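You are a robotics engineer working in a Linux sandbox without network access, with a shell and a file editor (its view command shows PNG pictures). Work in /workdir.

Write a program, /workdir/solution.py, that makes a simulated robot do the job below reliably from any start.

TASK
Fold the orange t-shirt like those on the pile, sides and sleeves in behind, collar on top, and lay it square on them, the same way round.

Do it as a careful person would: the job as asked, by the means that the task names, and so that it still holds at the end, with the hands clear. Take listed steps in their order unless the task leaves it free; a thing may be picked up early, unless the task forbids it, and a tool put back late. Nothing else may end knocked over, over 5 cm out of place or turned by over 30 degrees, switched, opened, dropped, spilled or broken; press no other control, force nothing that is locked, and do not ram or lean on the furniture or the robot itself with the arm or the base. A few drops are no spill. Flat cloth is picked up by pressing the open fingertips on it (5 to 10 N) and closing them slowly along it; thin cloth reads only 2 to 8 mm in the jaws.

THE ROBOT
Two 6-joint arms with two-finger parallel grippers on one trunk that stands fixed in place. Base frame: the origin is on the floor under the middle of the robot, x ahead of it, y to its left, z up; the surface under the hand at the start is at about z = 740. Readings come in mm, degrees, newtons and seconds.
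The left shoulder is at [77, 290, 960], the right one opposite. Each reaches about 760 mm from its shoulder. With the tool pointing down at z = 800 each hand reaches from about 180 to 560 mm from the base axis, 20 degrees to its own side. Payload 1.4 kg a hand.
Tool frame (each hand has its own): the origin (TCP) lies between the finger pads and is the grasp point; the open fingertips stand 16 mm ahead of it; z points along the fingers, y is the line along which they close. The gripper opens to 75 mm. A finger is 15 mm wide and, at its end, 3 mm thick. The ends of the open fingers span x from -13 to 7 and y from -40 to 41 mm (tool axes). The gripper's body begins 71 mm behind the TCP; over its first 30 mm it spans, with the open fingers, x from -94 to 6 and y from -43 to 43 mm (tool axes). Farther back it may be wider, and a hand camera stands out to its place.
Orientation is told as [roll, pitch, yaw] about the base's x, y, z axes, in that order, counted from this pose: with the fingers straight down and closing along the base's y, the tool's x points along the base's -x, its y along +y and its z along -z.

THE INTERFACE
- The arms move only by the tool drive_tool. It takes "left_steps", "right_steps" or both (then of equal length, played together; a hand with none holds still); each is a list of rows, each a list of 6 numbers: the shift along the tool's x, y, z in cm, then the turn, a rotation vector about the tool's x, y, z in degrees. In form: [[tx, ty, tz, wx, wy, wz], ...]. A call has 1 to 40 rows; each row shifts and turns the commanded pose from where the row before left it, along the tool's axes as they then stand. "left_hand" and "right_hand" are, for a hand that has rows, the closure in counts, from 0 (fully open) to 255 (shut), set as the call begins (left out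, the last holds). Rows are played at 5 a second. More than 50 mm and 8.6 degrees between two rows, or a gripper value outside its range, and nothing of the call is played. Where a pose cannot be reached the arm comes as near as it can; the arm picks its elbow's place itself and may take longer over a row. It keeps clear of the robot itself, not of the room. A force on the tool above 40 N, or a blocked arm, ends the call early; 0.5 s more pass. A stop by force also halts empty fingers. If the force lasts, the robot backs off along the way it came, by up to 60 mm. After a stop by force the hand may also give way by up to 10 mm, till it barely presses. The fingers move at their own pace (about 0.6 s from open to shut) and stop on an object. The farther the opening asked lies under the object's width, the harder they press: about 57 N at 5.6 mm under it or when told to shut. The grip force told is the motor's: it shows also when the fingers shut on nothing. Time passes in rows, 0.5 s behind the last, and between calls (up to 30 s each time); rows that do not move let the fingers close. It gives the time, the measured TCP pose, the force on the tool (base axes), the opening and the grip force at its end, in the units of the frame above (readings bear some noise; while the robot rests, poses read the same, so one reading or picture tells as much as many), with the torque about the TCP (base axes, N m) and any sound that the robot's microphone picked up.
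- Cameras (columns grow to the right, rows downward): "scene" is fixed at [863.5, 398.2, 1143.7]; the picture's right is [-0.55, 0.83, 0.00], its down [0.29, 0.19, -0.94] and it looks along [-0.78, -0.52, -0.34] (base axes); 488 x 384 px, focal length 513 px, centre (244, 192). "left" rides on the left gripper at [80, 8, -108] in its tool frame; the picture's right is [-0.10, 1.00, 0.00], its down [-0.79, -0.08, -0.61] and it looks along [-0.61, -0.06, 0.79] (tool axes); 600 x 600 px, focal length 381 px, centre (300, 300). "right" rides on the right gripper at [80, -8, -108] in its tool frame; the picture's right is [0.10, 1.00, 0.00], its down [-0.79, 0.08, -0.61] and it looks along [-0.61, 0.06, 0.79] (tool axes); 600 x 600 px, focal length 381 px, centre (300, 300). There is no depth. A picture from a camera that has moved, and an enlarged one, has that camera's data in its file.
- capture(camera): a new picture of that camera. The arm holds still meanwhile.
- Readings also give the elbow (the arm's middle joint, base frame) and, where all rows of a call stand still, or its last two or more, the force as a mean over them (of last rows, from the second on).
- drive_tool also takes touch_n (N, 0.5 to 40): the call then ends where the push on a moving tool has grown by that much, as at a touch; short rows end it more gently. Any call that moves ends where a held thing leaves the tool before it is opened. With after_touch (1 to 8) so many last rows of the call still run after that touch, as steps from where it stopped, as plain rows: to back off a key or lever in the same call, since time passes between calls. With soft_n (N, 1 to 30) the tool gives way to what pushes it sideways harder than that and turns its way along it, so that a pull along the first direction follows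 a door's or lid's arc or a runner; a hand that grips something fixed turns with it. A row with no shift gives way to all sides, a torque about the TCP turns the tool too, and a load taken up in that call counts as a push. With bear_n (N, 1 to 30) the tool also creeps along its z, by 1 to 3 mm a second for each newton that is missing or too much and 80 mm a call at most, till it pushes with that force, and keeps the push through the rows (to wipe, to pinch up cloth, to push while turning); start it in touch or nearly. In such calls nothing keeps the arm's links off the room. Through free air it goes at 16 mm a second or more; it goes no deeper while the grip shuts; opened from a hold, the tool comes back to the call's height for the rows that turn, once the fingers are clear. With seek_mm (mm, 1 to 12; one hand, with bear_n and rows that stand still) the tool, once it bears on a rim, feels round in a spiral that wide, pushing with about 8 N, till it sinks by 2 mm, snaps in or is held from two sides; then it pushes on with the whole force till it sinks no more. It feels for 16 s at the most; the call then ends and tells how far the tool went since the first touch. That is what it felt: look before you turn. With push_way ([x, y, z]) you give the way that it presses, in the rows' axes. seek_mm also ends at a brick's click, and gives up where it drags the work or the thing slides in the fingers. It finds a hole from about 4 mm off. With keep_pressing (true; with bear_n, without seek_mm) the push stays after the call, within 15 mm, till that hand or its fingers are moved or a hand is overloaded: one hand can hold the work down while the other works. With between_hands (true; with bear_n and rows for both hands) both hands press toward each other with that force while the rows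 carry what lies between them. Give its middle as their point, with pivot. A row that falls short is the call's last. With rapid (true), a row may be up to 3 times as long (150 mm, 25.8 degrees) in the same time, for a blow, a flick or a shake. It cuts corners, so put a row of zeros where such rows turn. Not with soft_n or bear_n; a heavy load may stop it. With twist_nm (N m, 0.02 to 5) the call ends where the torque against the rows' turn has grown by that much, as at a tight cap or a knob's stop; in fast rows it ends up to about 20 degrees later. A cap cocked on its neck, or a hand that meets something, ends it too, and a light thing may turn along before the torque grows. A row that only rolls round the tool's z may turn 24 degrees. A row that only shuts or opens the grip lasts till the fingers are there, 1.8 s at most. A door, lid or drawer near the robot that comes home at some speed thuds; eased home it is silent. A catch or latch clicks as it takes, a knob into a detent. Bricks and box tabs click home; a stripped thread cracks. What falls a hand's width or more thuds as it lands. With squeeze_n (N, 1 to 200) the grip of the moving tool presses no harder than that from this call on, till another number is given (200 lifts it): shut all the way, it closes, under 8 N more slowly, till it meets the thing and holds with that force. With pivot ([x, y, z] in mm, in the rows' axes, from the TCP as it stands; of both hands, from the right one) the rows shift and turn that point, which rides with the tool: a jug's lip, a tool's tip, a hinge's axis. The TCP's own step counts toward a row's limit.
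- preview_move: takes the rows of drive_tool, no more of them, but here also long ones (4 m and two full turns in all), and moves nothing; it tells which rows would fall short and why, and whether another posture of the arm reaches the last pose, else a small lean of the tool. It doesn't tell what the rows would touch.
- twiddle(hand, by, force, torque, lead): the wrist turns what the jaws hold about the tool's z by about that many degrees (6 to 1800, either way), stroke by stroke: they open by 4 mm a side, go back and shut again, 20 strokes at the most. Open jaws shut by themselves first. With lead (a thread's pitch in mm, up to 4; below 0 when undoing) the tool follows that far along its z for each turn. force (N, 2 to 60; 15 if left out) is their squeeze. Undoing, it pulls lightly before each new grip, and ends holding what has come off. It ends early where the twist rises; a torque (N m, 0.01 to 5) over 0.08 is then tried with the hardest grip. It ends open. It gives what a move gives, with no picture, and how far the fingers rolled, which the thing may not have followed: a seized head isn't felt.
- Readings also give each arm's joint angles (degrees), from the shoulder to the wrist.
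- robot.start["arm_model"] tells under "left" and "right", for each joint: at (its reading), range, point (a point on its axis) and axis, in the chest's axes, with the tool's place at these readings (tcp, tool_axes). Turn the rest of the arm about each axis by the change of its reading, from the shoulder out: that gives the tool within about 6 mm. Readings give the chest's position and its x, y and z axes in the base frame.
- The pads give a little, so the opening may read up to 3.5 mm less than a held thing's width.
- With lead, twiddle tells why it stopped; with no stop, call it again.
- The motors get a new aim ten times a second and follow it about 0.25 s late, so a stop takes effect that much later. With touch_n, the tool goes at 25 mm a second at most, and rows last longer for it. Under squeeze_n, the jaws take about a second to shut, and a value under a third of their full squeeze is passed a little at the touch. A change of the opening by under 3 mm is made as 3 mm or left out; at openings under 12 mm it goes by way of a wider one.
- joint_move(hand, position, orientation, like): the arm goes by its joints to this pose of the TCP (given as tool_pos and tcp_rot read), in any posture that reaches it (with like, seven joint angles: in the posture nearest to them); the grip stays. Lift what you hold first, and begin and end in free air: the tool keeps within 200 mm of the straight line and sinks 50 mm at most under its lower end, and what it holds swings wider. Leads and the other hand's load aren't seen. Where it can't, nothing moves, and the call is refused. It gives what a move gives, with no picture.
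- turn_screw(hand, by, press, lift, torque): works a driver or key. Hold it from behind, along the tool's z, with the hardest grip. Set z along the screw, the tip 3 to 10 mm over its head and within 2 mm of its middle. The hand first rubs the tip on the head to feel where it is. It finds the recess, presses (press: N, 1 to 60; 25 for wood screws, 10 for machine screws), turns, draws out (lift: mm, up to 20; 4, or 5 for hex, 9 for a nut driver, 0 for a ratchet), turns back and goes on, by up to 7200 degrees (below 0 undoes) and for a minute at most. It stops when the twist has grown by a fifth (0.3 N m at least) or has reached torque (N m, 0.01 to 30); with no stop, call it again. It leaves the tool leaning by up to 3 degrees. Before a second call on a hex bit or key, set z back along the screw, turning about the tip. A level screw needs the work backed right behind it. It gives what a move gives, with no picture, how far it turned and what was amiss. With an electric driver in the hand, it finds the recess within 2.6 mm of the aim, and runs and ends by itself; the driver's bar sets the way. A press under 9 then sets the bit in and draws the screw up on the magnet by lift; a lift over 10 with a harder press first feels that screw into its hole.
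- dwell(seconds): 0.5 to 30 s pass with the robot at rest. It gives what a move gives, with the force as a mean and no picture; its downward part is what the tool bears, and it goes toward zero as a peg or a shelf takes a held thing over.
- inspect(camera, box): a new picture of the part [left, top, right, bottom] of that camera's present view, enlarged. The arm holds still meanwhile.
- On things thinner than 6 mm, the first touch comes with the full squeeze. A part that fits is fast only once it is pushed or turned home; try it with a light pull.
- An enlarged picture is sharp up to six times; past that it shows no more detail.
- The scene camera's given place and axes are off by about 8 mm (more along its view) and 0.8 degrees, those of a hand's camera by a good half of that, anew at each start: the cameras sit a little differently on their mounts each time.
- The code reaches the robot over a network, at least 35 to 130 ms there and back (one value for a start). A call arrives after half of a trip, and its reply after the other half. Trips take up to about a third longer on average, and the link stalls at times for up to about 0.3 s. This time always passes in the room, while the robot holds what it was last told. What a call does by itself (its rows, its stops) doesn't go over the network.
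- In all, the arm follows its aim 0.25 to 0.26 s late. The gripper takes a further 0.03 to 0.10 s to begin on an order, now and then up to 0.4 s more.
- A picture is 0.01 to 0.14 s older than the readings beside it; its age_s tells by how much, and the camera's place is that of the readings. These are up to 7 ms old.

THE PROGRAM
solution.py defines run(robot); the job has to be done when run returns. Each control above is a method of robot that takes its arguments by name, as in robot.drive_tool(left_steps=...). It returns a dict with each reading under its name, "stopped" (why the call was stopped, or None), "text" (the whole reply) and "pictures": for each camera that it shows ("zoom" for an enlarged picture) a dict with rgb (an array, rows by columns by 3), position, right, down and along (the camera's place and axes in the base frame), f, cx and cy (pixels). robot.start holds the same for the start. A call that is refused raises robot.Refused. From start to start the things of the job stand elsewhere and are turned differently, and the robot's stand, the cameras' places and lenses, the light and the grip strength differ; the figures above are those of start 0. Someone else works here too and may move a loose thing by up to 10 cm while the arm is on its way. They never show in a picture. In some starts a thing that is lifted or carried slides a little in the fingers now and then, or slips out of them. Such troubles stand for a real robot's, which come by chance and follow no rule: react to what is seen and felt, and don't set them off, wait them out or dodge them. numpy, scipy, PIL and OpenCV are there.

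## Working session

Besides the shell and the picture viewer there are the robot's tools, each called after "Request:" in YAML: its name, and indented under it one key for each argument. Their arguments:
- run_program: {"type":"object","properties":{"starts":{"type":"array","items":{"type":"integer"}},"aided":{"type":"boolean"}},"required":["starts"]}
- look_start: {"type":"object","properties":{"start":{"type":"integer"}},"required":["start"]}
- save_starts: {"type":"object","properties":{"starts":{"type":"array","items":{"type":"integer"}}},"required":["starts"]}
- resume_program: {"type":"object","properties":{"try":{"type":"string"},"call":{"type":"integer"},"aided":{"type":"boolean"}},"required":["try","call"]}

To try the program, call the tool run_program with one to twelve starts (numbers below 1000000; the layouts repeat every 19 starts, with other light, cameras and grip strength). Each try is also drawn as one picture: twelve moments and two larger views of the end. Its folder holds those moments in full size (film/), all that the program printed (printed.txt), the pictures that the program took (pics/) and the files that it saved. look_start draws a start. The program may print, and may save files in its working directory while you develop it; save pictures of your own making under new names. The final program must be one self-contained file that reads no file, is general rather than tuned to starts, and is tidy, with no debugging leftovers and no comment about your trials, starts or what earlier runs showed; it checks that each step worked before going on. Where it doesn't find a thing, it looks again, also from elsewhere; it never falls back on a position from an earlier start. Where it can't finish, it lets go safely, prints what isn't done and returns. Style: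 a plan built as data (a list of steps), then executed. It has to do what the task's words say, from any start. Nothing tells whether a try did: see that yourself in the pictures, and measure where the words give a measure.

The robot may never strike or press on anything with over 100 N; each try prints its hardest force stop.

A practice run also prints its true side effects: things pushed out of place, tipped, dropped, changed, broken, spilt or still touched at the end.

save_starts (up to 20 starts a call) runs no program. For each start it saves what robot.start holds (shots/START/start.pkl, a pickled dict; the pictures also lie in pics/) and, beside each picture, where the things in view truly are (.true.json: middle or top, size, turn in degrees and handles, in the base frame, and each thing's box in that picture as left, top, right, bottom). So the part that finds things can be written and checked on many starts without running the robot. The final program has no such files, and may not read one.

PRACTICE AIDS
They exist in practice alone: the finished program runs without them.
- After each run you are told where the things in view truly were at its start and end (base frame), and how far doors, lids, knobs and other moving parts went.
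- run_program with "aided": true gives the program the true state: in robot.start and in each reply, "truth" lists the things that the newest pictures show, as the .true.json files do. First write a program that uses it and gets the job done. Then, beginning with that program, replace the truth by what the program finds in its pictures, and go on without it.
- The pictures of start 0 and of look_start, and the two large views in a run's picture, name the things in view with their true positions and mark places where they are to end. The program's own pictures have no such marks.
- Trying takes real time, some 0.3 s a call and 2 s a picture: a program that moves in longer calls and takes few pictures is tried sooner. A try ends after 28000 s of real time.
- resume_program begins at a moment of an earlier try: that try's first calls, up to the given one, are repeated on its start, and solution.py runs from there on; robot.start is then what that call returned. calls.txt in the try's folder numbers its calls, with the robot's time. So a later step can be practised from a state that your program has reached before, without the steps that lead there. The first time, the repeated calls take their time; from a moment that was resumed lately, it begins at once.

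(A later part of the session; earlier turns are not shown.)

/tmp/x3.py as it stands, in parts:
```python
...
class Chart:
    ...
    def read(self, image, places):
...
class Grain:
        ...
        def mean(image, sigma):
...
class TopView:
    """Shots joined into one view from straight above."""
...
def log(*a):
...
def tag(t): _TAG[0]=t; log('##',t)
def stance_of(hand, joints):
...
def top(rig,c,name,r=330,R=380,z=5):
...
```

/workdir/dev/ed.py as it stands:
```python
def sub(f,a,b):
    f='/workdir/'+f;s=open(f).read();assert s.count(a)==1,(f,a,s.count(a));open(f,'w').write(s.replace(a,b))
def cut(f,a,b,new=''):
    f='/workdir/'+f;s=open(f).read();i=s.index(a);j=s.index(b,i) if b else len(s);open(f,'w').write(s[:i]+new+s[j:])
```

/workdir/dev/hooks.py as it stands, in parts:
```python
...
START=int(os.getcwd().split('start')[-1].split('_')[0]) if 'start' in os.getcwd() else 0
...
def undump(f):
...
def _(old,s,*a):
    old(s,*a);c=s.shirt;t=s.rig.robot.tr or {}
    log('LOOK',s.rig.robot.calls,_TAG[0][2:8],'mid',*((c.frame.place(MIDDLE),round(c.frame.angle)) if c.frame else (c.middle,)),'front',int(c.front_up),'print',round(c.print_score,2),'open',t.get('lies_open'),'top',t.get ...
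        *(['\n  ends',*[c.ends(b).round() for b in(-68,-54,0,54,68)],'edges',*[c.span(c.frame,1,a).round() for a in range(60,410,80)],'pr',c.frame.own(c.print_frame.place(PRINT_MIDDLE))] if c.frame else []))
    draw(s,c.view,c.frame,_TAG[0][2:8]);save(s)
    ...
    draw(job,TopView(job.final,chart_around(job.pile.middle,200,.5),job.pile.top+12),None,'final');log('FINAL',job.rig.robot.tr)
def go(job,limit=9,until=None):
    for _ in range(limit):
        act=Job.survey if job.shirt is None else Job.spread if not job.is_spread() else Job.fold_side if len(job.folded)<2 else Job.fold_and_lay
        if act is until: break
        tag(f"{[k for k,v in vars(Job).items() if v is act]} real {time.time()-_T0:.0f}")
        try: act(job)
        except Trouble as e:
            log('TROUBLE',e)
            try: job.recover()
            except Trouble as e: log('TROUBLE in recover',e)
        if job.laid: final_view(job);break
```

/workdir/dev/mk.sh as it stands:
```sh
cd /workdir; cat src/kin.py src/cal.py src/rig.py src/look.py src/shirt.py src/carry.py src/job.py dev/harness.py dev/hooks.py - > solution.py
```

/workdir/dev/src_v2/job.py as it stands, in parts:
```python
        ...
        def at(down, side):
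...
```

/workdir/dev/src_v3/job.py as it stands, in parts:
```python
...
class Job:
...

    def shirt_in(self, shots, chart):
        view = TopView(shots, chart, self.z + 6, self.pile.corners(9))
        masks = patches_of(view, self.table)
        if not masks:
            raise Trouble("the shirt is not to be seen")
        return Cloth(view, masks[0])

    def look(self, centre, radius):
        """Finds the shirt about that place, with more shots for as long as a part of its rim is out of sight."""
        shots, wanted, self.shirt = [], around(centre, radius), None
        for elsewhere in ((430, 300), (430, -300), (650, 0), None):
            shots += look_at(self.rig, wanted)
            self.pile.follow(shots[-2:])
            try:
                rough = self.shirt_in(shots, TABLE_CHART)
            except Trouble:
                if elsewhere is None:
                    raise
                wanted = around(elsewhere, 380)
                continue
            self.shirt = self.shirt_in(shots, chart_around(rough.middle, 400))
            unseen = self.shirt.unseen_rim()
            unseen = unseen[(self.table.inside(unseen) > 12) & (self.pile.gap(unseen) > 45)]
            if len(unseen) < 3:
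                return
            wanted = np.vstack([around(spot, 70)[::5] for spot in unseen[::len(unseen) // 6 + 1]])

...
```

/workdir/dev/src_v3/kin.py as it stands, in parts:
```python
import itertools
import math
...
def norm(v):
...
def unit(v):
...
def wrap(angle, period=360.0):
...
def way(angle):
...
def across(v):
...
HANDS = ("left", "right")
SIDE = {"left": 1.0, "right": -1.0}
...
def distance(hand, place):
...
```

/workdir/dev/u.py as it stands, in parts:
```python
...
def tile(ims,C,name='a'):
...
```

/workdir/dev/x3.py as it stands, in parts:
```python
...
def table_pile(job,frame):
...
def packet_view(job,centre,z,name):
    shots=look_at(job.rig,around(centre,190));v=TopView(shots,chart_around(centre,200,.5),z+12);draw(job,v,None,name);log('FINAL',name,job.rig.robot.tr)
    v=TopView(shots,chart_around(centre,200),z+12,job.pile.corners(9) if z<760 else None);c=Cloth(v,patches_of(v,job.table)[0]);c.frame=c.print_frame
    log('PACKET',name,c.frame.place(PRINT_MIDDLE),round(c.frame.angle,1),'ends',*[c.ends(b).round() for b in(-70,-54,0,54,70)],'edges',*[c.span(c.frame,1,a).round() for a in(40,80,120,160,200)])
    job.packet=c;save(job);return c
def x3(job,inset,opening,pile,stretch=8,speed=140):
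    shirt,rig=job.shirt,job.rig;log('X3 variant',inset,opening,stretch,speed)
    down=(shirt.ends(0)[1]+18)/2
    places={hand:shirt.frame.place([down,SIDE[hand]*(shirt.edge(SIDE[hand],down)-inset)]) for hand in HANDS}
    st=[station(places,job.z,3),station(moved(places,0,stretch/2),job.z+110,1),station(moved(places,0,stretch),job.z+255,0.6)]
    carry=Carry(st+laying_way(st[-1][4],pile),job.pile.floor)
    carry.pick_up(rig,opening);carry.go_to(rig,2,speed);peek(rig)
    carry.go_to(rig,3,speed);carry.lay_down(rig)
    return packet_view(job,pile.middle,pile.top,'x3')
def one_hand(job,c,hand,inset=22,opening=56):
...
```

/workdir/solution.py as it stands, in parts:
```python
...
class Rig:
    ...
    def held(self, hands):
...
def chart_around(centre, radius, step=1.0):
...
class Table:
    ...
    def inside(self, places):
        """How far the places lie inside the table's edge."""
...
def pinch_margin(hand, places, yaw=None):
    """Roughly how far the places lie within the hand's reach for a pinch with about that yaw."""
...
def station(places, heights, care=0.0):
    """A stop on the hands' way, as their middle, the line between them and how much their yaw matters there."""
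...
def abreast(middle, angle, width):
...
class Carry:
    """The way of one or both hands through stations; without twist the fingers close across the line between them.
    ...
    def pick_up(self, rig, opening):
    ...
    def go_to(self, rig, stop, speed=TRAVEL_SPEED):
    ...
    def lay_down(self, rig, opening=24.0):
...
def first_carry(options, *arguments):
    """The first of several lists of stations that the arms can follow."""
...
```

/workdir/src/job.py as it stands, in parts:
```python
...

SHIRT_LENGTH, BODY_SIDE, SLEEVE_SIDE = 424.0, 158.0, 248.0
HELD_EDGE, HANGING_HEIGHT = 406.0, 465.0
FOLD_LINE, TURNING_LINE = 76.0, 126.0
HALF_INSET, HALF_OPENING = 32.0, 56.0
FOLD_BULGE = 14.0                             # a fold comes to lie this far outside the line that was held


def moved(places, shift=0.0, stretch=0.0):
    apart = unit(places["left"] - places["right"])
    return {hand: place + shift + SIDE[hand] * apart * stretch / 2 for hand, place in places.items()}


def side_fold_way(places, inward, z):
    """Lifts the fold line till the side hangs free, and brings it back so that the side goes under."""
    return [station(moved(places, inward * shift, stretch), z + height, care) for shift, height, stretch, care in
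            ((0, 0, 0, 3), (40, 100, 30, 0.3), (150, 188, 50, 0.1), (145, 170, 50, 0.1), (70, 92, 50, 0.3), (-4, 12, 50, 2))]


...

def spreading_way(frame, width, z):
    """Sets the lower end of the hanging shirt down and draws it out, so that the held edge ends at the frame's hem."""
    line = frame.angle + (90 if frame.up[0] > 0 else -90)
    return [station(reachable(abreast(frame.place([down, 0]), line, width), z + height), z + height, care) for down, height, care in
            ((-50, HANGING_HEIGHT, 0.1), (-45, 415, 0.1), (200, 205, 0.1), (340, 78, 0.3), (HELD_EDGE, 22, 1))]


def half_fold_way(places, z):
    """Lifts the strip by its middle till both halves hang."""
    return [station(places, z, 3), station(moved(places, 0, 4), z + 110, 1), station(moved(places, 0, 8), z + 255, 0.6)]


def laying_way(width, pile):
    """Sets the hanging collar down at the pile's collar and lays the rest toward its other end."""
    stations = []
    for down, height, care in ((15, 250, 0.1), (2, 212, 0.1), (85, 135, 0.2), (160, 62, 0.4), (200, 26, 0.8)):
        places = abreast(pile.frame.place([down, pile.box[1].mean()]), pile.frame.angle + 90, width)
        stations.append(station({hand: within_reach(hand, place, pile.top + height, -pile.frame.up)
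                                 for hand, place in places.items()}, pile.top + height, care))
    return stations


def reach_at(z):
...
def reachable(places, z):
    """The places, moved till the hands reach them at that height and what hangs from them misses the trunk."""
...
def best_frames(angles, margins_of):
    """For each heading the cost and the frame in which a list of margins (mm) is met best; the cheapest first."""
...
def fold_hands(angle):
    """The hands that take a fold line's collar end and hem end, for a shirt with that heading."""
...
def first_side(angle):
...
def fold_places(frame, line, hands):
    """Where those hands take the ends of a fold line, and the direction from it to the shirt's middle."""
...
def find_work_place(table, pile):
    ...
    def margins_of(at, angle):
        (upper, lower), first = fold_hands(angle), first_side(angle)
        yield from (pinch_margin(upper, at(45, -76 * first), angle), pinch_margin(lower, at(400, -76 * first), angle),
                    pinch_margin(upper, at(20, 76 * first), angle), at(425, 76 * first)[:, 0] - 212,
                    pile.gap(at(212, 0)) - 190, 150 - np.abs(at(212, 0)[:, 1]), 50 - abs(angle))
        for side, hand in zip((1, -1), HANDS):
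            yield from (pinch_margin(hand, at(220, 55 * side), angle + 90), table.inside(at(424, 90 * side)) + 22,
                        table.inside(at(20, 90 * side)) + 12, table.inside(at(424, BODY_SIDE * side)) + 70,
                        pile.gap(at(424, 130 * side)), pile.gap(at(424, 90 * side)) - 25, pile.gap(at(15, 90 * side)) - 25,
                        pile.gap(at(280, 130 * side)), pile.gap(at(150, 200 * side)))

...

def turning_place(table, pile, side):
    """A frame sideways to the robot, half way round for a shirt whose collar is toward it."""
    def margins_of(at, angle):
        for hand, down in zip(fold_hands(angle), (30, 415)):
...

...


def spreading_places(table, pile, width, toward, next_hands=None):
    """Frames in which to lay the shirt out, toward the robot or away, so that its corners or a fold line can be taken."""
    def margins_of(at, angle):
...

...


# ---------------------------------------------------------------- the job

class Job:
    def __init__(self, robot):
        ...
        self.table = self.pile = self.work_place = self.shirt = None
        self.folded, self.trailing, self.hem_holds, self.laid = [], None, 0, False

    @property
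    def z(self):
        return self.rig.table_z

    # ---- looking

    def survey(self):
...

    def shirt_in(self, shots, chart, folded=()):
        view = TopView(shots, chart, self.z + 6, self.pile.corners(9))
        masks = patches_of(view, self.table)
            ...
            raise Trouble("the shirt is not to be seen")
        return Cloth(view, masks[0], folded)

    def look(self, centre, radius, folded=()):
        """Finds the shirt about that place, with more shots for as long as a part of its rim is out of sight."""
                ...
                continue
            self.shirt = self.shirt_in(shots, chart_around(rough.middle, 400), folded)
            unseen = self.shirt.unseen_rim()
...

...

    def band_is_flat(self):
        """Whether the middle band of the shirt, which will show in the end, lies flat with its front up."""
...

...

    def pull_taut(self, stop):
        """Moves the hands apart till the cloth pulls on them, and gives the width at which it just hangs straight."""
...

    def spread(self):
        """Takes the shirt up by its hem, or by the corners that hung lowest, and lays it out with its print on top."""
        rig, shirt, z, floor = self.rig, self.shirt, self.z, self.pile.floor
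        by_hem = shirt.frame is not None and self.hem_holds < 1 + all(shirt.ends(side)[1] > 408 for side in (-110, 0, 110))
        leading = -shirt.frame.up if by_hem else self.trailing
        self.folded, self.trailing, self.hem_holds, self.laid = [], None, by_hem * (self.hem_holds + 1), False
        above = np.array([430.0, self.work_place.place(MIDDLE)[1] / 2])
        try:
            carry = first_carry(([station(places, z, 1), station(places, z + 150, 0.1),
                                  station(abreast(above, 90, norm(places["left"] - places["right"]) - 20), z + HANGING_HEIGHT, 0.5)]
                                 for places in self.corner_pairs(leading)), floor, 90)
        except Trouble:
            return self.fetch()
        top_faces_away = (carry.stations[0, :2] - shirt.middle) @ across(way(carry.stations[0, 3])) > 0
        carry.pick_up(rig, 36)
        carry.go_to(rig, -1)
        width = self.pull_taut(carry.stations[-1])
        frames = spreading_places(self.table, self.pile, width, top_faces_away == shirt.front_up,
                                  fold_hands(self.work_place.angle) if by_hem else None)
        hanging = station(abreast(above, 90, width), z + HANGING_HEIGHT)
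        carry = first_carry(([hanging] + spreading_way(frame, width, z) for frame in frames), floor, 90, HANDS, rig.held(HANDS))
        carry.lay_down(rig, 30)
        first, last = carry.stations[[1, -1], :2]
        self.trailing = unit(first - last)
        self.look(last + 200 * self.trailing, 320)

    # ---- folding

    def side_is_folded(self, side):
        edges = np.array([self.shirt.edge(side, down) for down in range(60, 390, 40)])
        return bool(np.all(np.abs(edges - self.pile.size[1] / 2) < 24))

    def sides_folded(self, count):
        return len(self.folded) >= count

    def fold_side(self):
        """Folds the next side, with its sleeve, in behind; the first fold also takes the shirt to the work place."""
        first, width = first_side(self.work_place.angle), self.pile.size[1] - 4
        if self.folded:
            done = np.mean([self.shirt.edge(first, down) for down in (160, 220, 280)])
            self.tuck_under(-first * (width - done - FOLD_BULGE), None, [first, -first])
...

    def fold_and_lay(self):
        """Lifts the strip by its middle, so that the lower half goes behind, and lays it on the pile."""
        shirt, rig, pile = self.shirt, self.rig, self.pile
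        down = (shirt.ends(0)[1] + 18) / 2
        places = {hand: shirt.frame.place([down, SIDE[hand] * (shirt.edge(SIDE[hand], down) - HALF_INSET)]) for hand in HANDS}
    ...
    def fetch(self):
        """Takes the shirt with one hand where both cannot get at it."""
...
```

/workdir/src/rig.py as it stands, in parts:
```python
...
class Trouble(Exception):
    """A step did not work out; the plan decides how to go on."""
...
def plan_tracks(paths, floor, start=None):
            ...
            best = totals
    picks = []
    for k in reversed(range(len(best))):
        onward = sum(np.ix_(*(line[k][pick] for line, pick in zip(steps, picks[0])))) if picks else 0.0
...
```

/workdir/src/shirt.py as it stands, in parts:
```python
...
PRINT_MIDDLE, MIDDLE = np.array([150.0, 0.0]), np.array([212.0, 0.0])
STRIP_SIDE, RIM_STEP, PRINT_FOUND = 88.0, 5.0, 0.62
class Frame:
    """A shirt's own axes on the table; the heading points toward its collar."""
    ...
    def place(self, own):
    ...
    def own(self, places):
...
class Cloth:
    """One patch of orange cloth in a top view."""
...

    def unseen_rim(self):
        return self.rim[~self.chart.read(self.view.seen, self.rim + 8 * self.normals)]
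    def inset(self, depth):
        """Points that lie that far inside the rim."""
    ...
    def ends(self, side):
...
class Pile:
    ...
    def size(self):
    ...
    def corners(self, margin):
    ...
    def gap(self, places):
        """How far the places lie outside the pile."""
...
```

View /workdir/pics/a.png

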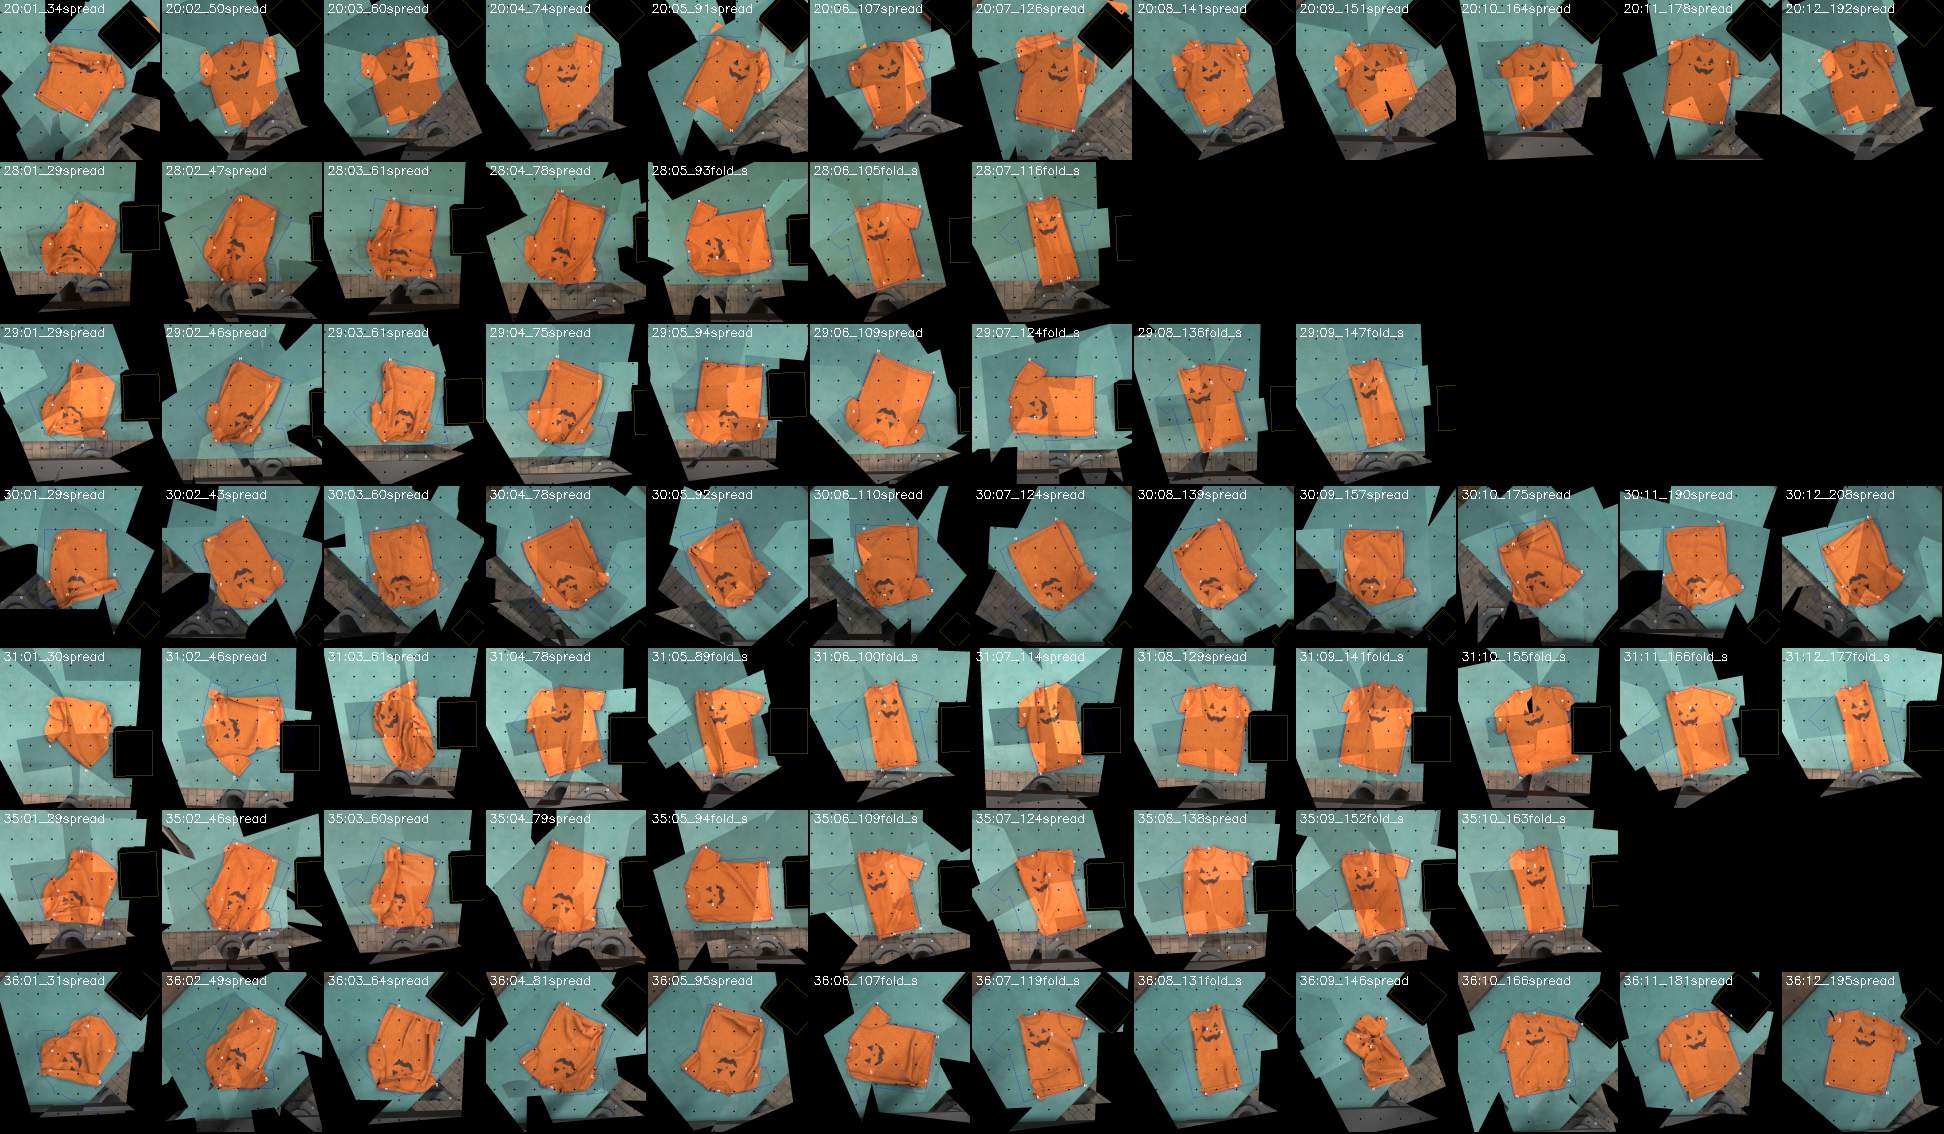

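```bash
cd /workdir; for s in 29 26 28; do echo == $s; grep -A40 ^X3 runs/026_start$s/log.txt | grep -v "^PACKET\|^FINAL" | sed 's/real [0-9]* //; s/  */ /g' | cut -c1-190 | awk -v s=$s 's==29 || NR<11'; done; for s in 21 25 26 28 29 35; do grep ^FINAL runs/026_start$s/log.txt | sed 's/\.0//g; s/.own_corners.*neck/neck/' | cut -c35-400; done
```

```text
== 29
X3 variant 42 72 8 140
CARRY cost 14.3 [(1, ('right',)), (4, ('left',))]
 [463 143 742 -73 44] [489 58 752 -73 -30]
 [463 145 852 -73 31] [489 56 852 -73 -45]
 [462 147 997 -73 38] [490 54 997 -73 -62]
 [ 553 -246 1027 -58 80] [ 557 -343 1027 -118 -45]
 [ 566 -246 989 -58 80] [ 570 -343 989 -118 -45]
 [ 483 -248 912 -73 67] [ 487 -345 912 -103 -15]
 [ 408 -251 839 -88 55] [ 412 -348 839 -88 -30]
 [ 369 -253 803 -88 44] [ 372 -349 803 -88 -30]
148 sim 308.2 | l21 [464 294 891 -43 44] miss [ 0 -1 1] F [-0.3 -0.3 1.1] w 72.1 | r21 [489 56 797 -74 -30] miss [0 2 0] F [-3.2 -1.2 0. ] w 74.8
149 sim 309.0 | r1 [490 59 768 -73 -30] miss [-2 -1 -2] F [-2.9 -2.1 0.9] w 74.8
150 sim 310.4 | r4 [487 57 747 -73 -31] miss [ -9 -13 -30] F [-3.6 -2.5 6.1] w 70.7
151 sim 316.0 | r1 [487 61 747 -73 -32] miss [ -9 -16 -31] F [-1.6 -0.9 6.5] w 6.8
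152 sim 317.0 | r2 [486 62 751 -73 -32] miss [ 2 -4 0] F [-0.9 -0.3 1.3] w 6.5
153 sim 318.8 | l6 [460 144 792 -73 55] miss [ 3 -1 5] F [-2.8 0.6 0.7] w 72.1 | r6 [487 62 752 -73 -32] miss [ 2 -4 0] F [-0.9 0. -0.3] w 6.5
154 sim 319.8 | l2 [464 143 766 -73 44] miss [-1 1 0] F [-1.4 0.9 0.8] w 72.1
155 sim 321.2 | l4 [463 146 745 -74 45] miss [-14 8 -18] F [-0.4 0.8 7.1] w 72.1
156 sim 326.8 | l1 [464 144 745 -74 46] miss [-15 10 -18] F [-0. -0.1 5.4] w 7.8
157 sim 327.9 | l2 [464 141 749 -74 45] miss [0 2 3] F [-0.3 0.2 -0.3] w 7.8
PICKED [7.8, 6.5]
158 sim 330.5 | l10 [463 147 992 -73 38] miss [-1 0 5] F [-1.2 -0.9 -1.2] w 7.8 | r10 [488 56 989 -73 -61] miss [ 2 -2 8] F [-2.1 1.3 0.2] w 6.5
160 sim 335.0 | l18 [ 548 -248 1022 -59 79] miss [5 2 5] F [-3.3 3.1 -0.9] w 7.8 | r18 [ 557 -338 1025 -117 -45] miss [ 0 -5 2] F [-4.2 3.2 -1.4] w 6.5
161 sim 338.1 | l12 [ 372 -254 808 -88 45] miss [-4 2 -5] F [-1.5 3.3 0.2] w 7.5 | r12 [ 375 -348 798 -88 -30] miss [-3 -1 5] F [0.8 0. 0.4] w 6.5
162 sim 343.8 | l1 [ 371 -253 807 -88 45] miss [-3 1 -4] F [-1.4 2.4 0.2] w 24.5 | r1 [ 373 -348 798 -88 -31] miss [-1 -1 5] F [ 0.9 -0.4 -0.2] w 24.5
163 sim 345.0 | l2 [ 370 -252 852 -88 43] miss [-2 -1 6] F [ 1.9 -4.2 0.2] w 24.5 | r2 [ 374 -349 853 -88 -30] miss [-2 0 5] F [ 1.7 -0.3 -0.8] w 24.5
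164 sim 348.5 | l14 [ 271 -53 1222 -187 -38] miss [-2 -1 -3] F [0. 0.3 1.3] w 75.1 | r14 [ 379 -342 1132 -130 -27] miss [-1 -1 3] F [-0.4 -0.4 -1.2] w 75.1
== 26
X3 variant 38 64 8 140
CARRY cost 13.7 [(1, ('left', 'right'))]
 [452 158 742 -77 38] [476 52 742 -77 -30]
 [452 160 852 -77 38] [477 50 852 -77 -30]
 [451 162 997 -62 38] [477 48 997 -77 -62]
 [ 557 -272 1028 -56 95] [ 564 -389 1028 -131 -45]
 [ 570 -271 990 -56 95] [ 577 -388 990 -131 -45]
 [ 487 -276 913 -56 67] [ 495 -393 913 -116 -15]
 [ 413 -281 840 -86 67] [ 420 -397 840 -86 -15]
 [ 373 -283 804 -86 55] [ 380 -400 804 -86 -30]
== 28
X3 variant 32 72 8 140
CARRY cost 13.9 [(1, ('left', 'right'))]
 [462 168 742 -76 44] [489 59 742 104 44]
 [461 170 852 -76 38] [489 58 852 104 44]
 [461 172 997 -61 38] [490 56 997 89 55]
 [ 595 -237 1026 -58 95] [ 599 -357 1026 47 55]
 [ 608 -236 988 -58 95] [ 612 -356 988 47 55]
 [ 525 -239 911 -58 67] [ 529 -359 911 62 31]
 [ 450 -242 838 -88 67] [ 454 -362 838 92 16]
 [ 410 -243 802 -88 55] [ 414 -363 802 92 24]
, 'centre': [510, -193, 794], 'corners': [[424, -285, 800], [604, -304, 805], [610, -93, 775], [405, -104, 797]], 'top_z': 825, neck': [623, -170, 783]}
, 'centre': [458, -198, 798], 'corners': [[365, -287, 789], [571, -280, 807], [572, -109, 791], [366, -110, 808]], 'top_z': 824, neck': [578, -188, 780]}
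, 'centre': [447, -350, 798], 'corners': [[355, -439, 807], [558, -429, 799], [546, -260, 780], [365, -256, 795]], 'top_z': 824, neck': [554, -351, 786]}
, 'centre': [496, -305, 795], 'corners': [[399, -387, 805], [586, -409, 777], [607, -209, 796], [410, -210, 812]], 'top_z': 817, neck': [608, -295, 783]}
, 'centre': [447, -302, 797], 'corners': [[356, -386, 801], [537, -389, 790], [555, -207, 788], [355, -213, 800]], 'top_z': 823, neck': [558, -283, 794]}
, 'centre': [501, -252, 796], 'corners': [[591, -352, 791], [605, -172, 795], [414, -158, 811], [408, -335, 815]], 'top_z': 823, neck': [614, -257, 783]}
```

```bash
cd /workdir/dev; cat > fin.py <<'E'
# usage: fin.py RUN starts [size] -> crops of the last two shots round the orange blob
from u import *
S=int(sys.argv[3]) if len(sys.argv)>3 else 380
ims=[]
for d in sorted(glob.glob(f'/workdir/runs/{sys.argv[1]}*'),key=lambda s:int(s.split('start')[-1])):
    s=d.split('start')[-1]
    if sys.argv[2]!='all' and s not in sys.argv[2].split(','): continue
    for f in sorted(glob.glob(d+'/shot_*'))[-2:]:
        im=cv2.imread(f);r,g,b=cv2.split(im.astype(np.float32));m=((r>1.4*g)&(r>2*b)&(r>35)).astype(np.uint8)
        n,l,st,c=cv2.connectedComponentsWithStats(m);k=1+st[1:,4].argmax();x,y,w,h=st[k,:4];R=max(w,h)//2+14
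        im=cv2.resize(cv2.getRectSubPix(im,(int(2*R),int(2*R)),(x+w/2,y+h/2)),(S,S),interpolation=cv2.INTER_CUBIC);cv2.putText(im,s,(3,14),0,.5,(255,255,255),1);ims.append(im)
tile(ims,int(sys.argv[4]) if len(sys.argv)>4 else 4)
E
python3 fin.py 026 25,26,28,29
```

```text
(no output)
```

View /workdir/pics/a.png

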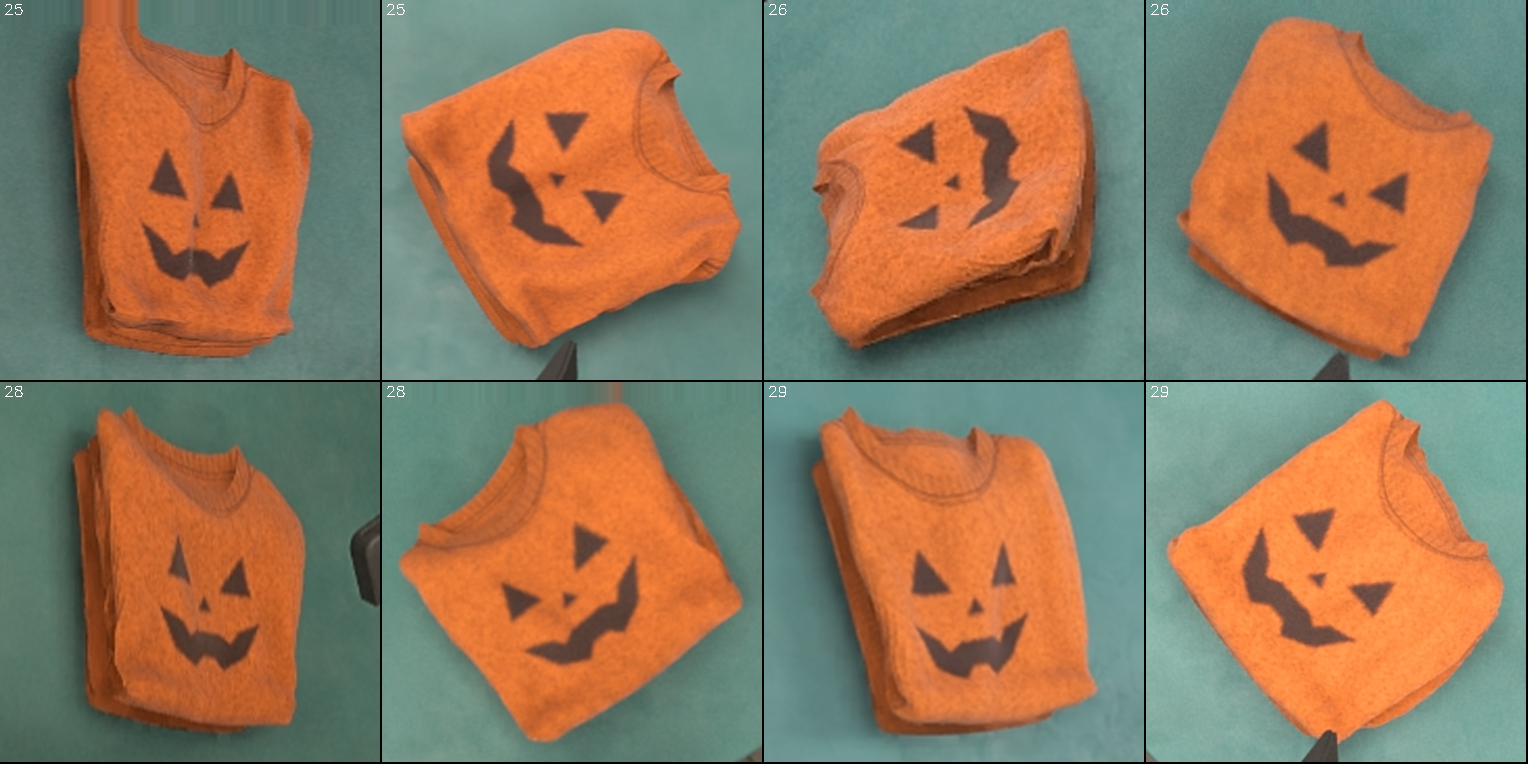

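```bash
cd /workdir && cp -r src dev/src_v4 && python3 - <<'E'
exec(open('dev/ed.py').read())
J='src/job.py'
cut(J,'def turning_place','def spreading_places')
cut(J,'def spreading_places','# ---------------------------------------------------------------- the job','''def spreading_places(table, pile, width, toward, slant):
    """Frames in which to lay the shirt out, toward the robot or away, with its loose end slanting to a side (or 0)."""
    def margins_of(at, angle):
        for hand in HANDS:
            side = SIDE[hand] if toward else -SIDE[hand]
            first, last = at(-45, side * width / 2), at(HELD_EDGE, side * width / 2)
            yield from (reach_at(pile.bottom + 430) + 10 - distance(hand, first), distance(hand, first) - 170, first[:, 0] - 180,
                        reach_at(pile.bottom + 22) - distance(hand, last), distance(hand, last) - 200, last[:, 0] - 225,
                        pile.gap(last) - 35, pile.gap(at(212, 190 * side)), pile.gap(at(60, 190 * side)),
                        pile.gap(at(212 + 90 * side, 0)) - 100, table.inside(last) + 10, table.inside(at(20, 90 * side)),
                        pinch_margin(hand, at(30, 130 * side)), 355 * way(angle)[1] * slant - 100 * abs(slant))

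    return [frame for _, frame in best_frames(np.arange(-30, 31, 5) + (0 if toward else 180), margins_of)[:5]]


''')
cut(J,'SHIRT_LENGTH, BODY_SIDE','def moved','''SHIRT_LENGTH, BODY_SIDE, SLEEVE_SIDE = 424.0, 158.0, 248.0
HELD_EDGE, HANGING_HEIGHT = 406.0, 465.0
HALF_INSET, HALF_OPENING = 37.0, 68.0


''')
cut(J,'def side_fold_way','def spreading_way','''def side_fold_way(places, inward, z, sizes=(1.0, 1.0)):
    """Lifts the fold line till the side hangs free, and brings it back so that the side goes under."""
    sizes = dict(zip(places, sizes))
    return [station(moved({hand: places[hand] + inward * shift * sizes[hand] for hand in HANDS}, 0, stretch),
                    {hand: z + height * sizes[hand] for hand in HANDS}, care) for shift, height, stretch, care in
            ((0, 0, 0, 3), (40, 100, 28, 0.3), (150, 188, 42, 0.1), (145, 170, 44, 0.1), (70, 92, 46, 0.3), (-4, 13, 46, 2))]


def carried_fold_way(places, inward, new_places, new_inward, z):
    """The same fold, but the whole shirt is lifted by its line and laid out anew in another place."""
    stops = ((places, inward, 90, 365), (new_places, new_inward, 365, 365), (new_places, new_inward, 355, 325))
    hanging = [station(reachable(moved(spots, towards * shift, 46), z + height), z + height, 0.05)
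               for spots, towards, shift, height in stops]
    return side_fold_way(places, inward, z)[:2] + hanging + side_fold_way(new_places, new_inward, z)[3:]


''')
sub(J,'((15, 250, 0.1), (2, 212, 0.1), (85, 135, 0.2), (160, 62, 0.4), (200, 26, 0.8))','((15, 258, 0.2), (0, 220, 0.2), (88, 140, 0.3), (166, 64, 0.5), (205, 26, 0.8))')
sub(J,'station(moved(places, 0, 4), z + 110, 1), station(moved(places, 0, 8), z + 255, 0.6)','station(moved(places, 0, 6), z + 110, 1), station(moved(places, 0, 12), z + 265, 0.6)')
sub(J,'''                    pile.gap(at(212, 0)) - 190,''','''                    table.inside(at(400, -76 * first)) - 25, pile.gap(at(212, 0)) - 190,''')
sub(J,'self.folded, self.trailing, self.hem_holds, self.laid = [], None, 0, False\n','self.folded, self.trailing, self.edges_held, self.laid = [], None, [], False\n')
sub(J,'view = TopView(shots, chart, self.z + 6, self.pile.corners(9))','view = TopView(shots, chart, self.z + 6 + 4 * len(self.folded), self.pile.corners(9))')
sub(J,'def shirt_in(self, shots, chart, folded=()):','def shirt_in(self, shots, chart):')
sub(J,'return Cloth(view, masks[0], folded)','return Cloth(view, masks[0], self.folded)')
sub(J,'def look(self, centre, radius, folded=()):','def look(self, centre, radius):')
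sub(J,'chart_around(rough.middle, 400), folded)','chart_around(rough.middle, 400))')
cut(J,'    def band_is_flat','    def pull_taut','''    def in_the_open(self, places, margin):
        return (self.table.inside(places) > margin) & (self.pile.gap(places) > margin + 21)

    def band_is_flat(self):
        """Whether the middle band of the shirt, which will show in the end, lies flat with its front up."""
        shirt, sides = self.shirt, (-56, 0, 56)
        if shirt is None or shirt.frame is None:
            return False
        collar, hem = np.array([shirt.ends(side) for side in sides]).T
        hem_shows = self.in_the_open(shirt.frame.place([[SHIRT_LENGTH, side] for side in sides]), 0)
        return bool(np.all(np.abs(collar - [1, 11, 1]) < 18) and np.all(np.abs(hem[hem_shows] - SHIRT_LENGTH - 4) < 24)
                    and np.all(np.abs(shirt.print_offset) < [25, 20]))

    def side_is_spread(self, side):
        return all(self.shirt.edge(side, down) > 120 for down in (80, 150, 250, 370)
                   if self.in_the_open(self.shirt.frame.place([down, 130 * side]), 0))

    def is_spread(self):
        return self.band_is_flat() and self.side_is_spread(1) and self.side_is_spread(-1)

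    def corner_pairs(self, leading, line=None):
        """Places for the hands, the best first: the two corners that lead in a direction, or else the cloth's two ends.

        With a line, the left hand's place lies a good way along it from the right hand's.
        """
        points = self.shirt.inset(18)
        points = points[self.in_the_open(points, 14)]
        lines = points[:, None] - points
        merit = norm(lines) if leading is None else (points[:, None] + points) @ leading + 0.8 * np.abs(lines @ across(leading))
        fits = (np.outer(*(pinch_margin(hand, points) > -8 for hand in HANDS)) & (lines[..., 1] > -0.35 * norm(lines))
                & (norm(lines) > 150 if line is None else (lines @ line > 220) & (merit > merit.max(initial=0) - 110)))
        for _ in range(6):
            if fits.any():
                pair = points[list(np.unravel_index(np.where(fits, merit + 0.05 * lines[..., 1], -np.inf).argmax(), fits.shape))]
                fits &= ~np.outer(*(norm(points - place) < 25 for place in pair))
                yield dict(zip(HANDS, pair))

    def holds(self):
        """Edges of the shirt with places for the hands, the best first: its sides (1 and -1) and its hem (0) take turns."""
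        frame, first = self.shirt.frame, first_side(self.work_place.angle)
        if frame:
            easier = 1 if frame.left[1] > 0 else -1
            for edge in [edge for edge in (first * easier, -first * easier, 0) if edge not in self.edges_held[-2:]] + [0]:
                pairs = self.corner_pairs(edge * frame.left, first * frame.up) if edge else self.corner_pairs(-frame.up)
                yield from ((edge, places) for places in pairs)
        yield from ((None, places) for places in self.corner_pairs(self.trailing))

''')
cut(J,'    def spread(self)','    def fold_and_lay','''    def spread(self):
        """Takes the shirt up by two corners, lets it hang and lays it out with its print on top."""
        rig, shirt, z, floor = self.rig, self.shirt, self.z, self.pile.floor
        above = np.array([430.0, self.work_place.place(MIDDLE)[1] / 2])
        self.folded = []
        for edge, places in self.holds():
            hanging = abreast(above, 90, norm(places["left"] - places["right"]) - 20)
            try:
                carry = Carry([station(places, z, 1), station(places, z + 150, 0.1), station(hanging, z + HANGING_HEIGHT, 0.5)], floor, 90)
                break
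            except Trouble:
                continue
        else:
            return self.fetch()
        self.edges_held.append(edge)
        self.trailing = None
        top_faces_away = (carry.stations[0, :2] - shirt.middle) @ across(way(carry.stations[0, 3])) > 0
        carry.pick_up(rig, 36)
        carry.go_to(rig, -1)
        width = self.pull_taut(carry.stations[-1])
        frames = spreading_places(self.table, self.pile, width, top_faces_away == shirt.front_up,
                                  first_side(self.work_place.angle) * (edge == 0))
        hanging = station(abreast(above, 90, width), z + HANGING_HEIGHT)
        carry = first_carry(([hanging] + spreading_way(frame, width, z) for frame in frames), floor, 90, HANDS, rig.held(HANDS))
        carry.lay_down(rig, 30)
        first, last = carry.stations[[1, -1], :2]
        self.trailing = unit(first - last)
        self.look(last + 200 * self.trailing, 320)

    # ---- folding

    def sides_are_folded(self, count):
        def is_right(side):
            if side not in self.folded:
                return self.side_is_spread(side)
            return all(abs(self.shirt.edge(side, down) - STRIP_SIDE) < 22 for down in range(60, 390, 40))

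        return len(self.folded) == count and self.band_is_flat() and is_right(1) and is_right(-1)

    def fold_first_side(self):
        """Folds a side, with its sleeve, in behind while it takes the shirt to the work place."""
        side, half = first_side(self.work_place.angle), self.pile.size[1] / 2
        if abs(wrap(self.shirt.frame.angle - self.work_place.angle)) > 105:
            return self.spread()
        self.tuck_under(side, [half - 9 + side * np.clip(self.shirt.print_offset[1], -8, 8), half - 13], self.work_place)

    def fold_second_side(self):
        side, width = -self.folded[0], self.pile.size[1]
        self.tuck_under(side, [width - less - np.mean([self.shirt.edge(-side, down) for down in downs])
                               for less, downs in ((15, (70, 110, 150)), (28, (290, 330, 370)))])

    def tuck_under(self, side, outs, new_frame=None):
        """Folds a side under, along a line that lies that far out at the collar and at the hem."""
        line = np.array([[self.shirt.ends(side * out)[end] + (22, -24)[end], side * out] for end, out in enumerate(outs)])
        hands = fold_hands(self.work_place.angle)
        here = fold_places(self.shirt.frame, line, hands)
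        try:
            carry = Carry(carried_fold_way(*here, *fold_places(new_frame, line, hands), self.z) if new_frame
                          else side_fold_way(*here, self.z, (1.03, 0.76)), self.pile.floor)
        except Trouble:
            return self.spread()
        carry.pick_up(self.rig, 44)
        self.trailing, self.edges_held = None, []
        carry.lay_down(self.rig, 20)
        self.folded = [side] if new_frame else [-side, side]
        self.look((new_frame or self.shirt.frame).place(MIDDLE), 290)

''')
sub(J,'down = (shirt.ends(0)[1] + 18) / 2','down = shirt.ends(0)[0] - 11 + pile.size[0] + 8')
sub('src/shirt.py','''    def unseen_rim''','''    @property
    def print_offset(self):
        return self.frame.own(self.print_frame.place(PRINT_MIDDLE)) - PRINT_MIDDLE

    def unseen_rim''')
open('src/plan.py','w').write('''
# ---------------------------------------------------------------- the plan

Step = collections.namedtuple("Step", "aim action is_done tries")

PLAN = [
    Step("find the pile and the shirt", Job.survey, lambda job: job.shirt is not None, 4),
    Step("spread the shirt out, print up", Job.spread, Job.is_spread, 30),
    Step("fold one side and its sleeve in behind", Job.fold_first_side, lambda job: job.sides_are_folded(1), 12),
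    Step("fold the other side and its sleeve in behind", Job.fold_second_side, lambda job: job.sides_are_folded(2), 9),
    Step("fold it in half and lay it square on the pile", Job.fold_and_lay, lambda job: job.laid, 5),
]


def run(robot):
    """Always goes on from the last step whose result is there to be seen."""
    job, tries = Job(robot), collections.Counter()
    while True:
        left = list(itertools.takewhile(lambda step: not step.is_done(job), PLAN[::-1]))[::-1]
        if not left or any(tries[step] >= step.tries for step in left):
            break
        tries[left[0]] += 1
        job.attempt(left[0].action)
    print("Not done: " + "; ".join(step.aim for step in left) if left else "The shirt lies folded on the pile.")
''')
open('src/job.py','a').write('''    def attempt(self, action):
        """Does a step; after trouble it gets the hands free again."""
        for next_action in (action, Job.recover, Job.recover):
            try:
                return next_action(self)
            except Trouble as trouble:
                print("Trouble:", trouble)
        self.shirt = None

''')
sub('src/kin.py','import itertools','import collections\nimport itertools')
sub('dev/mk.sh','src/job.py','src/job.py src/plan.py')
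sub('dev/hooks.py',"'hem',s.hem_holds","'held',s.edges_held[-1:]")
cut('dev/hooks.py','def go(job',None,'''def print(*a,**k): builtins.print(*a,**k);a and str(a[0]).startswith(('Trouble','Not done','The shirt')) and log('TROUBLE',*a)
def go(job,limit=9,until=None):
    for _ in range(limit):
        left=list(itertools.takewhile(lambda step: not step.is_done(job), PLAN[::-1]))[::-1]
        if not left or left[0].action is until: return True
        name=left[0].action.__name__
        tag(f"  {name.replace('fold_','').ljust(6,'_')} real {time.time()-_T0:.0f}")
        job.attempt(getattr(Job,name))
''')
sub('dev/x3.py','down=(shirt.ends(0)[1]+18)/2','down=shirt.ends(0)[0]-11+job.pile.size[0]+8')
sub('dev/x3.py','stretch=8','stretch=12');sub('dev/x3.py','job.z+255,0.6','job.z+265,0.6')
sub('dev/x3.py','z+12);draw','z+22);draw')
E
(cat dev/x3.py; cat <<'E'
def run(robot):
    job=Job(robot)
    if not go(job,9,Job.fold_and_lay): return
    far=START%19 in(1,4,11,17,8,13)
    c=x3(job,37,68,table_pile(job,Frame(job.shirt.frame.place([90,0]),job.shirt.frame.angle)) if far else job.pile)
    if far: one_hand(job,c,'right')
E
) | sh dev/mk.sh
cat > dev/t14.py <<'E'
# replays the choice of hold on saved states
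import os,glob,sys;os.chdir('/tmp')
exec(open('/workdir/solution.py').read())
class Stop(Exception): pass
def pu(s,rig,op): raise Stop(f'cost {s.cost:.0f} {[np.round(stance_of(h,t[s.marks[0]])).astype(int).tolist() for h,t in s.tracks.items()]}')
Carry.pick_up=pu
for d in sorted(glob.glob('/workdir/runs/026*')):
    f=sorted(glob.glob(d+'/state*'))[1];j,_,tr=undump(f);j.edges_held=[];t0=time.time()
    try: j.spread()
    except Stop as e: print(f[-24:],j.shirt.frame and round(j.shirt.frame.angle),j.edges_held,e,round(time.time()-t0,1))
for c,a in((76,Job.fold_first_side),(88,Job.fold_second_side),(99,Job.fold_and_lay)):
    j,_,tr=undump(f'/workdir/runs/026_start25/state_{c:03d}.pkl');j.edges_held=[];j.folded={76:[],88:[1],99:[1,-1]}[c];print([s.is_done(j) for s in PLAN])
    try: a(j)
    except Stop as e: print(e)
E
python3 dev/t14.py
```

```text
26_start20/state_034.pkl -30 [1] cost 1023 [[714, 219, 741, -34, 44], [467, 235, 741, 56, 44]] 0.1
26_start21/state_029.pkl None [None] cost 5 [[539, 151, 739, -46, 16], [402, 19, 739, -46, 16]] 0.8
26_start22/state_030.pkl 139 [-1] cost 5 [[388, 212, 741, 52, 0], [604, 43, 741, 52, 44]] 0.1
26_start24/state_030.pkl 138 [-1] cost 5 [[378, 138, 741, 56, 8], [595, -10, 741, 56, 38]] 0.1
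26_start25/state_033.pkl 140 [-1] cost 6 [[316, 299, 739, 54, -15], [582, 103, 739, 54, 44]] 0.1
26_start26/state_029.pkl 139 [-1] cost 4 [[367, 164, 742, 50, 0], [581, -18, 742, 50, 31]] 0.1
26_start28/state_029.pkl 143 [-1] cost 5 [[385, 179, 741, 57, 0], [601, 38, 741, 57, 44]] 0.1
26_start29/state_029.pkl 144 [-1] cost 5 [[383, 187, 741, 56, 0], [607, 35, 741, 56, 44]] 0.1
26_start30/state_029.pkl 179 [-1] cost 10 [[555, -114, 741, -71, 44], [325, -71, 741, -71, 0]] 0.3
26_start31/state_030.pkl None [None] cost 4 [[538, 197, 738, -34, 16], [413, 8, 738, -34, 0]] 0.7
26_start35/state_029.pkl 141 [-1] cost 6 [[403, 230, 738, 53, 0], [625, 62, 738, 38, 44]] 0.1
26_start36/state_031.pkl 127 [-1] cost 4 [[431, 265, 739, 31, 0], [570, 37, 739, 31, 38]] 0.1
[True, True, False, False, False]
cost 15 [[398, 380, 739, 85, 0], [366, 15, 739, 85, 0]]
[True, False, True, False, False]
cost 5 [[660, 93, 739, -2, 38], [302, 11, 739, 13, 0]]
[True, False, False, True, False]
cost 11 [[458, 166, 739, -76, 38], [485, 57, 749, -76, -30]]
```

```bash
cd /workdir && python3 - <<'E'
exec(open('dev/ed.py').read())
sub('src/rig.py','''    picks = []
    for k in reversed''','''    if best[-1].min() > 100:
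        raise Trouble("the hands would wring the cloth or meet each other")
    picks = []
    for k in reversed''')
E
cat > dev/r1.py <<'E'
def run(robot):
    job=Job(robot)
    if not go(job,10,Job.fold_and_lay): return
    far=START%19 in(1,4,11,17,8,5)
    c=x3(job,37,68,table_pile(job,Frame(job.shirt.frame.place([90,0]),job.shirt.frame.angle)) if far else job.pile)
    if far: one_hand(job,c,'right')
E
cat dev/x3.py dev/r1.py | sh dev/mk.sh
```

```text
(no output)
```

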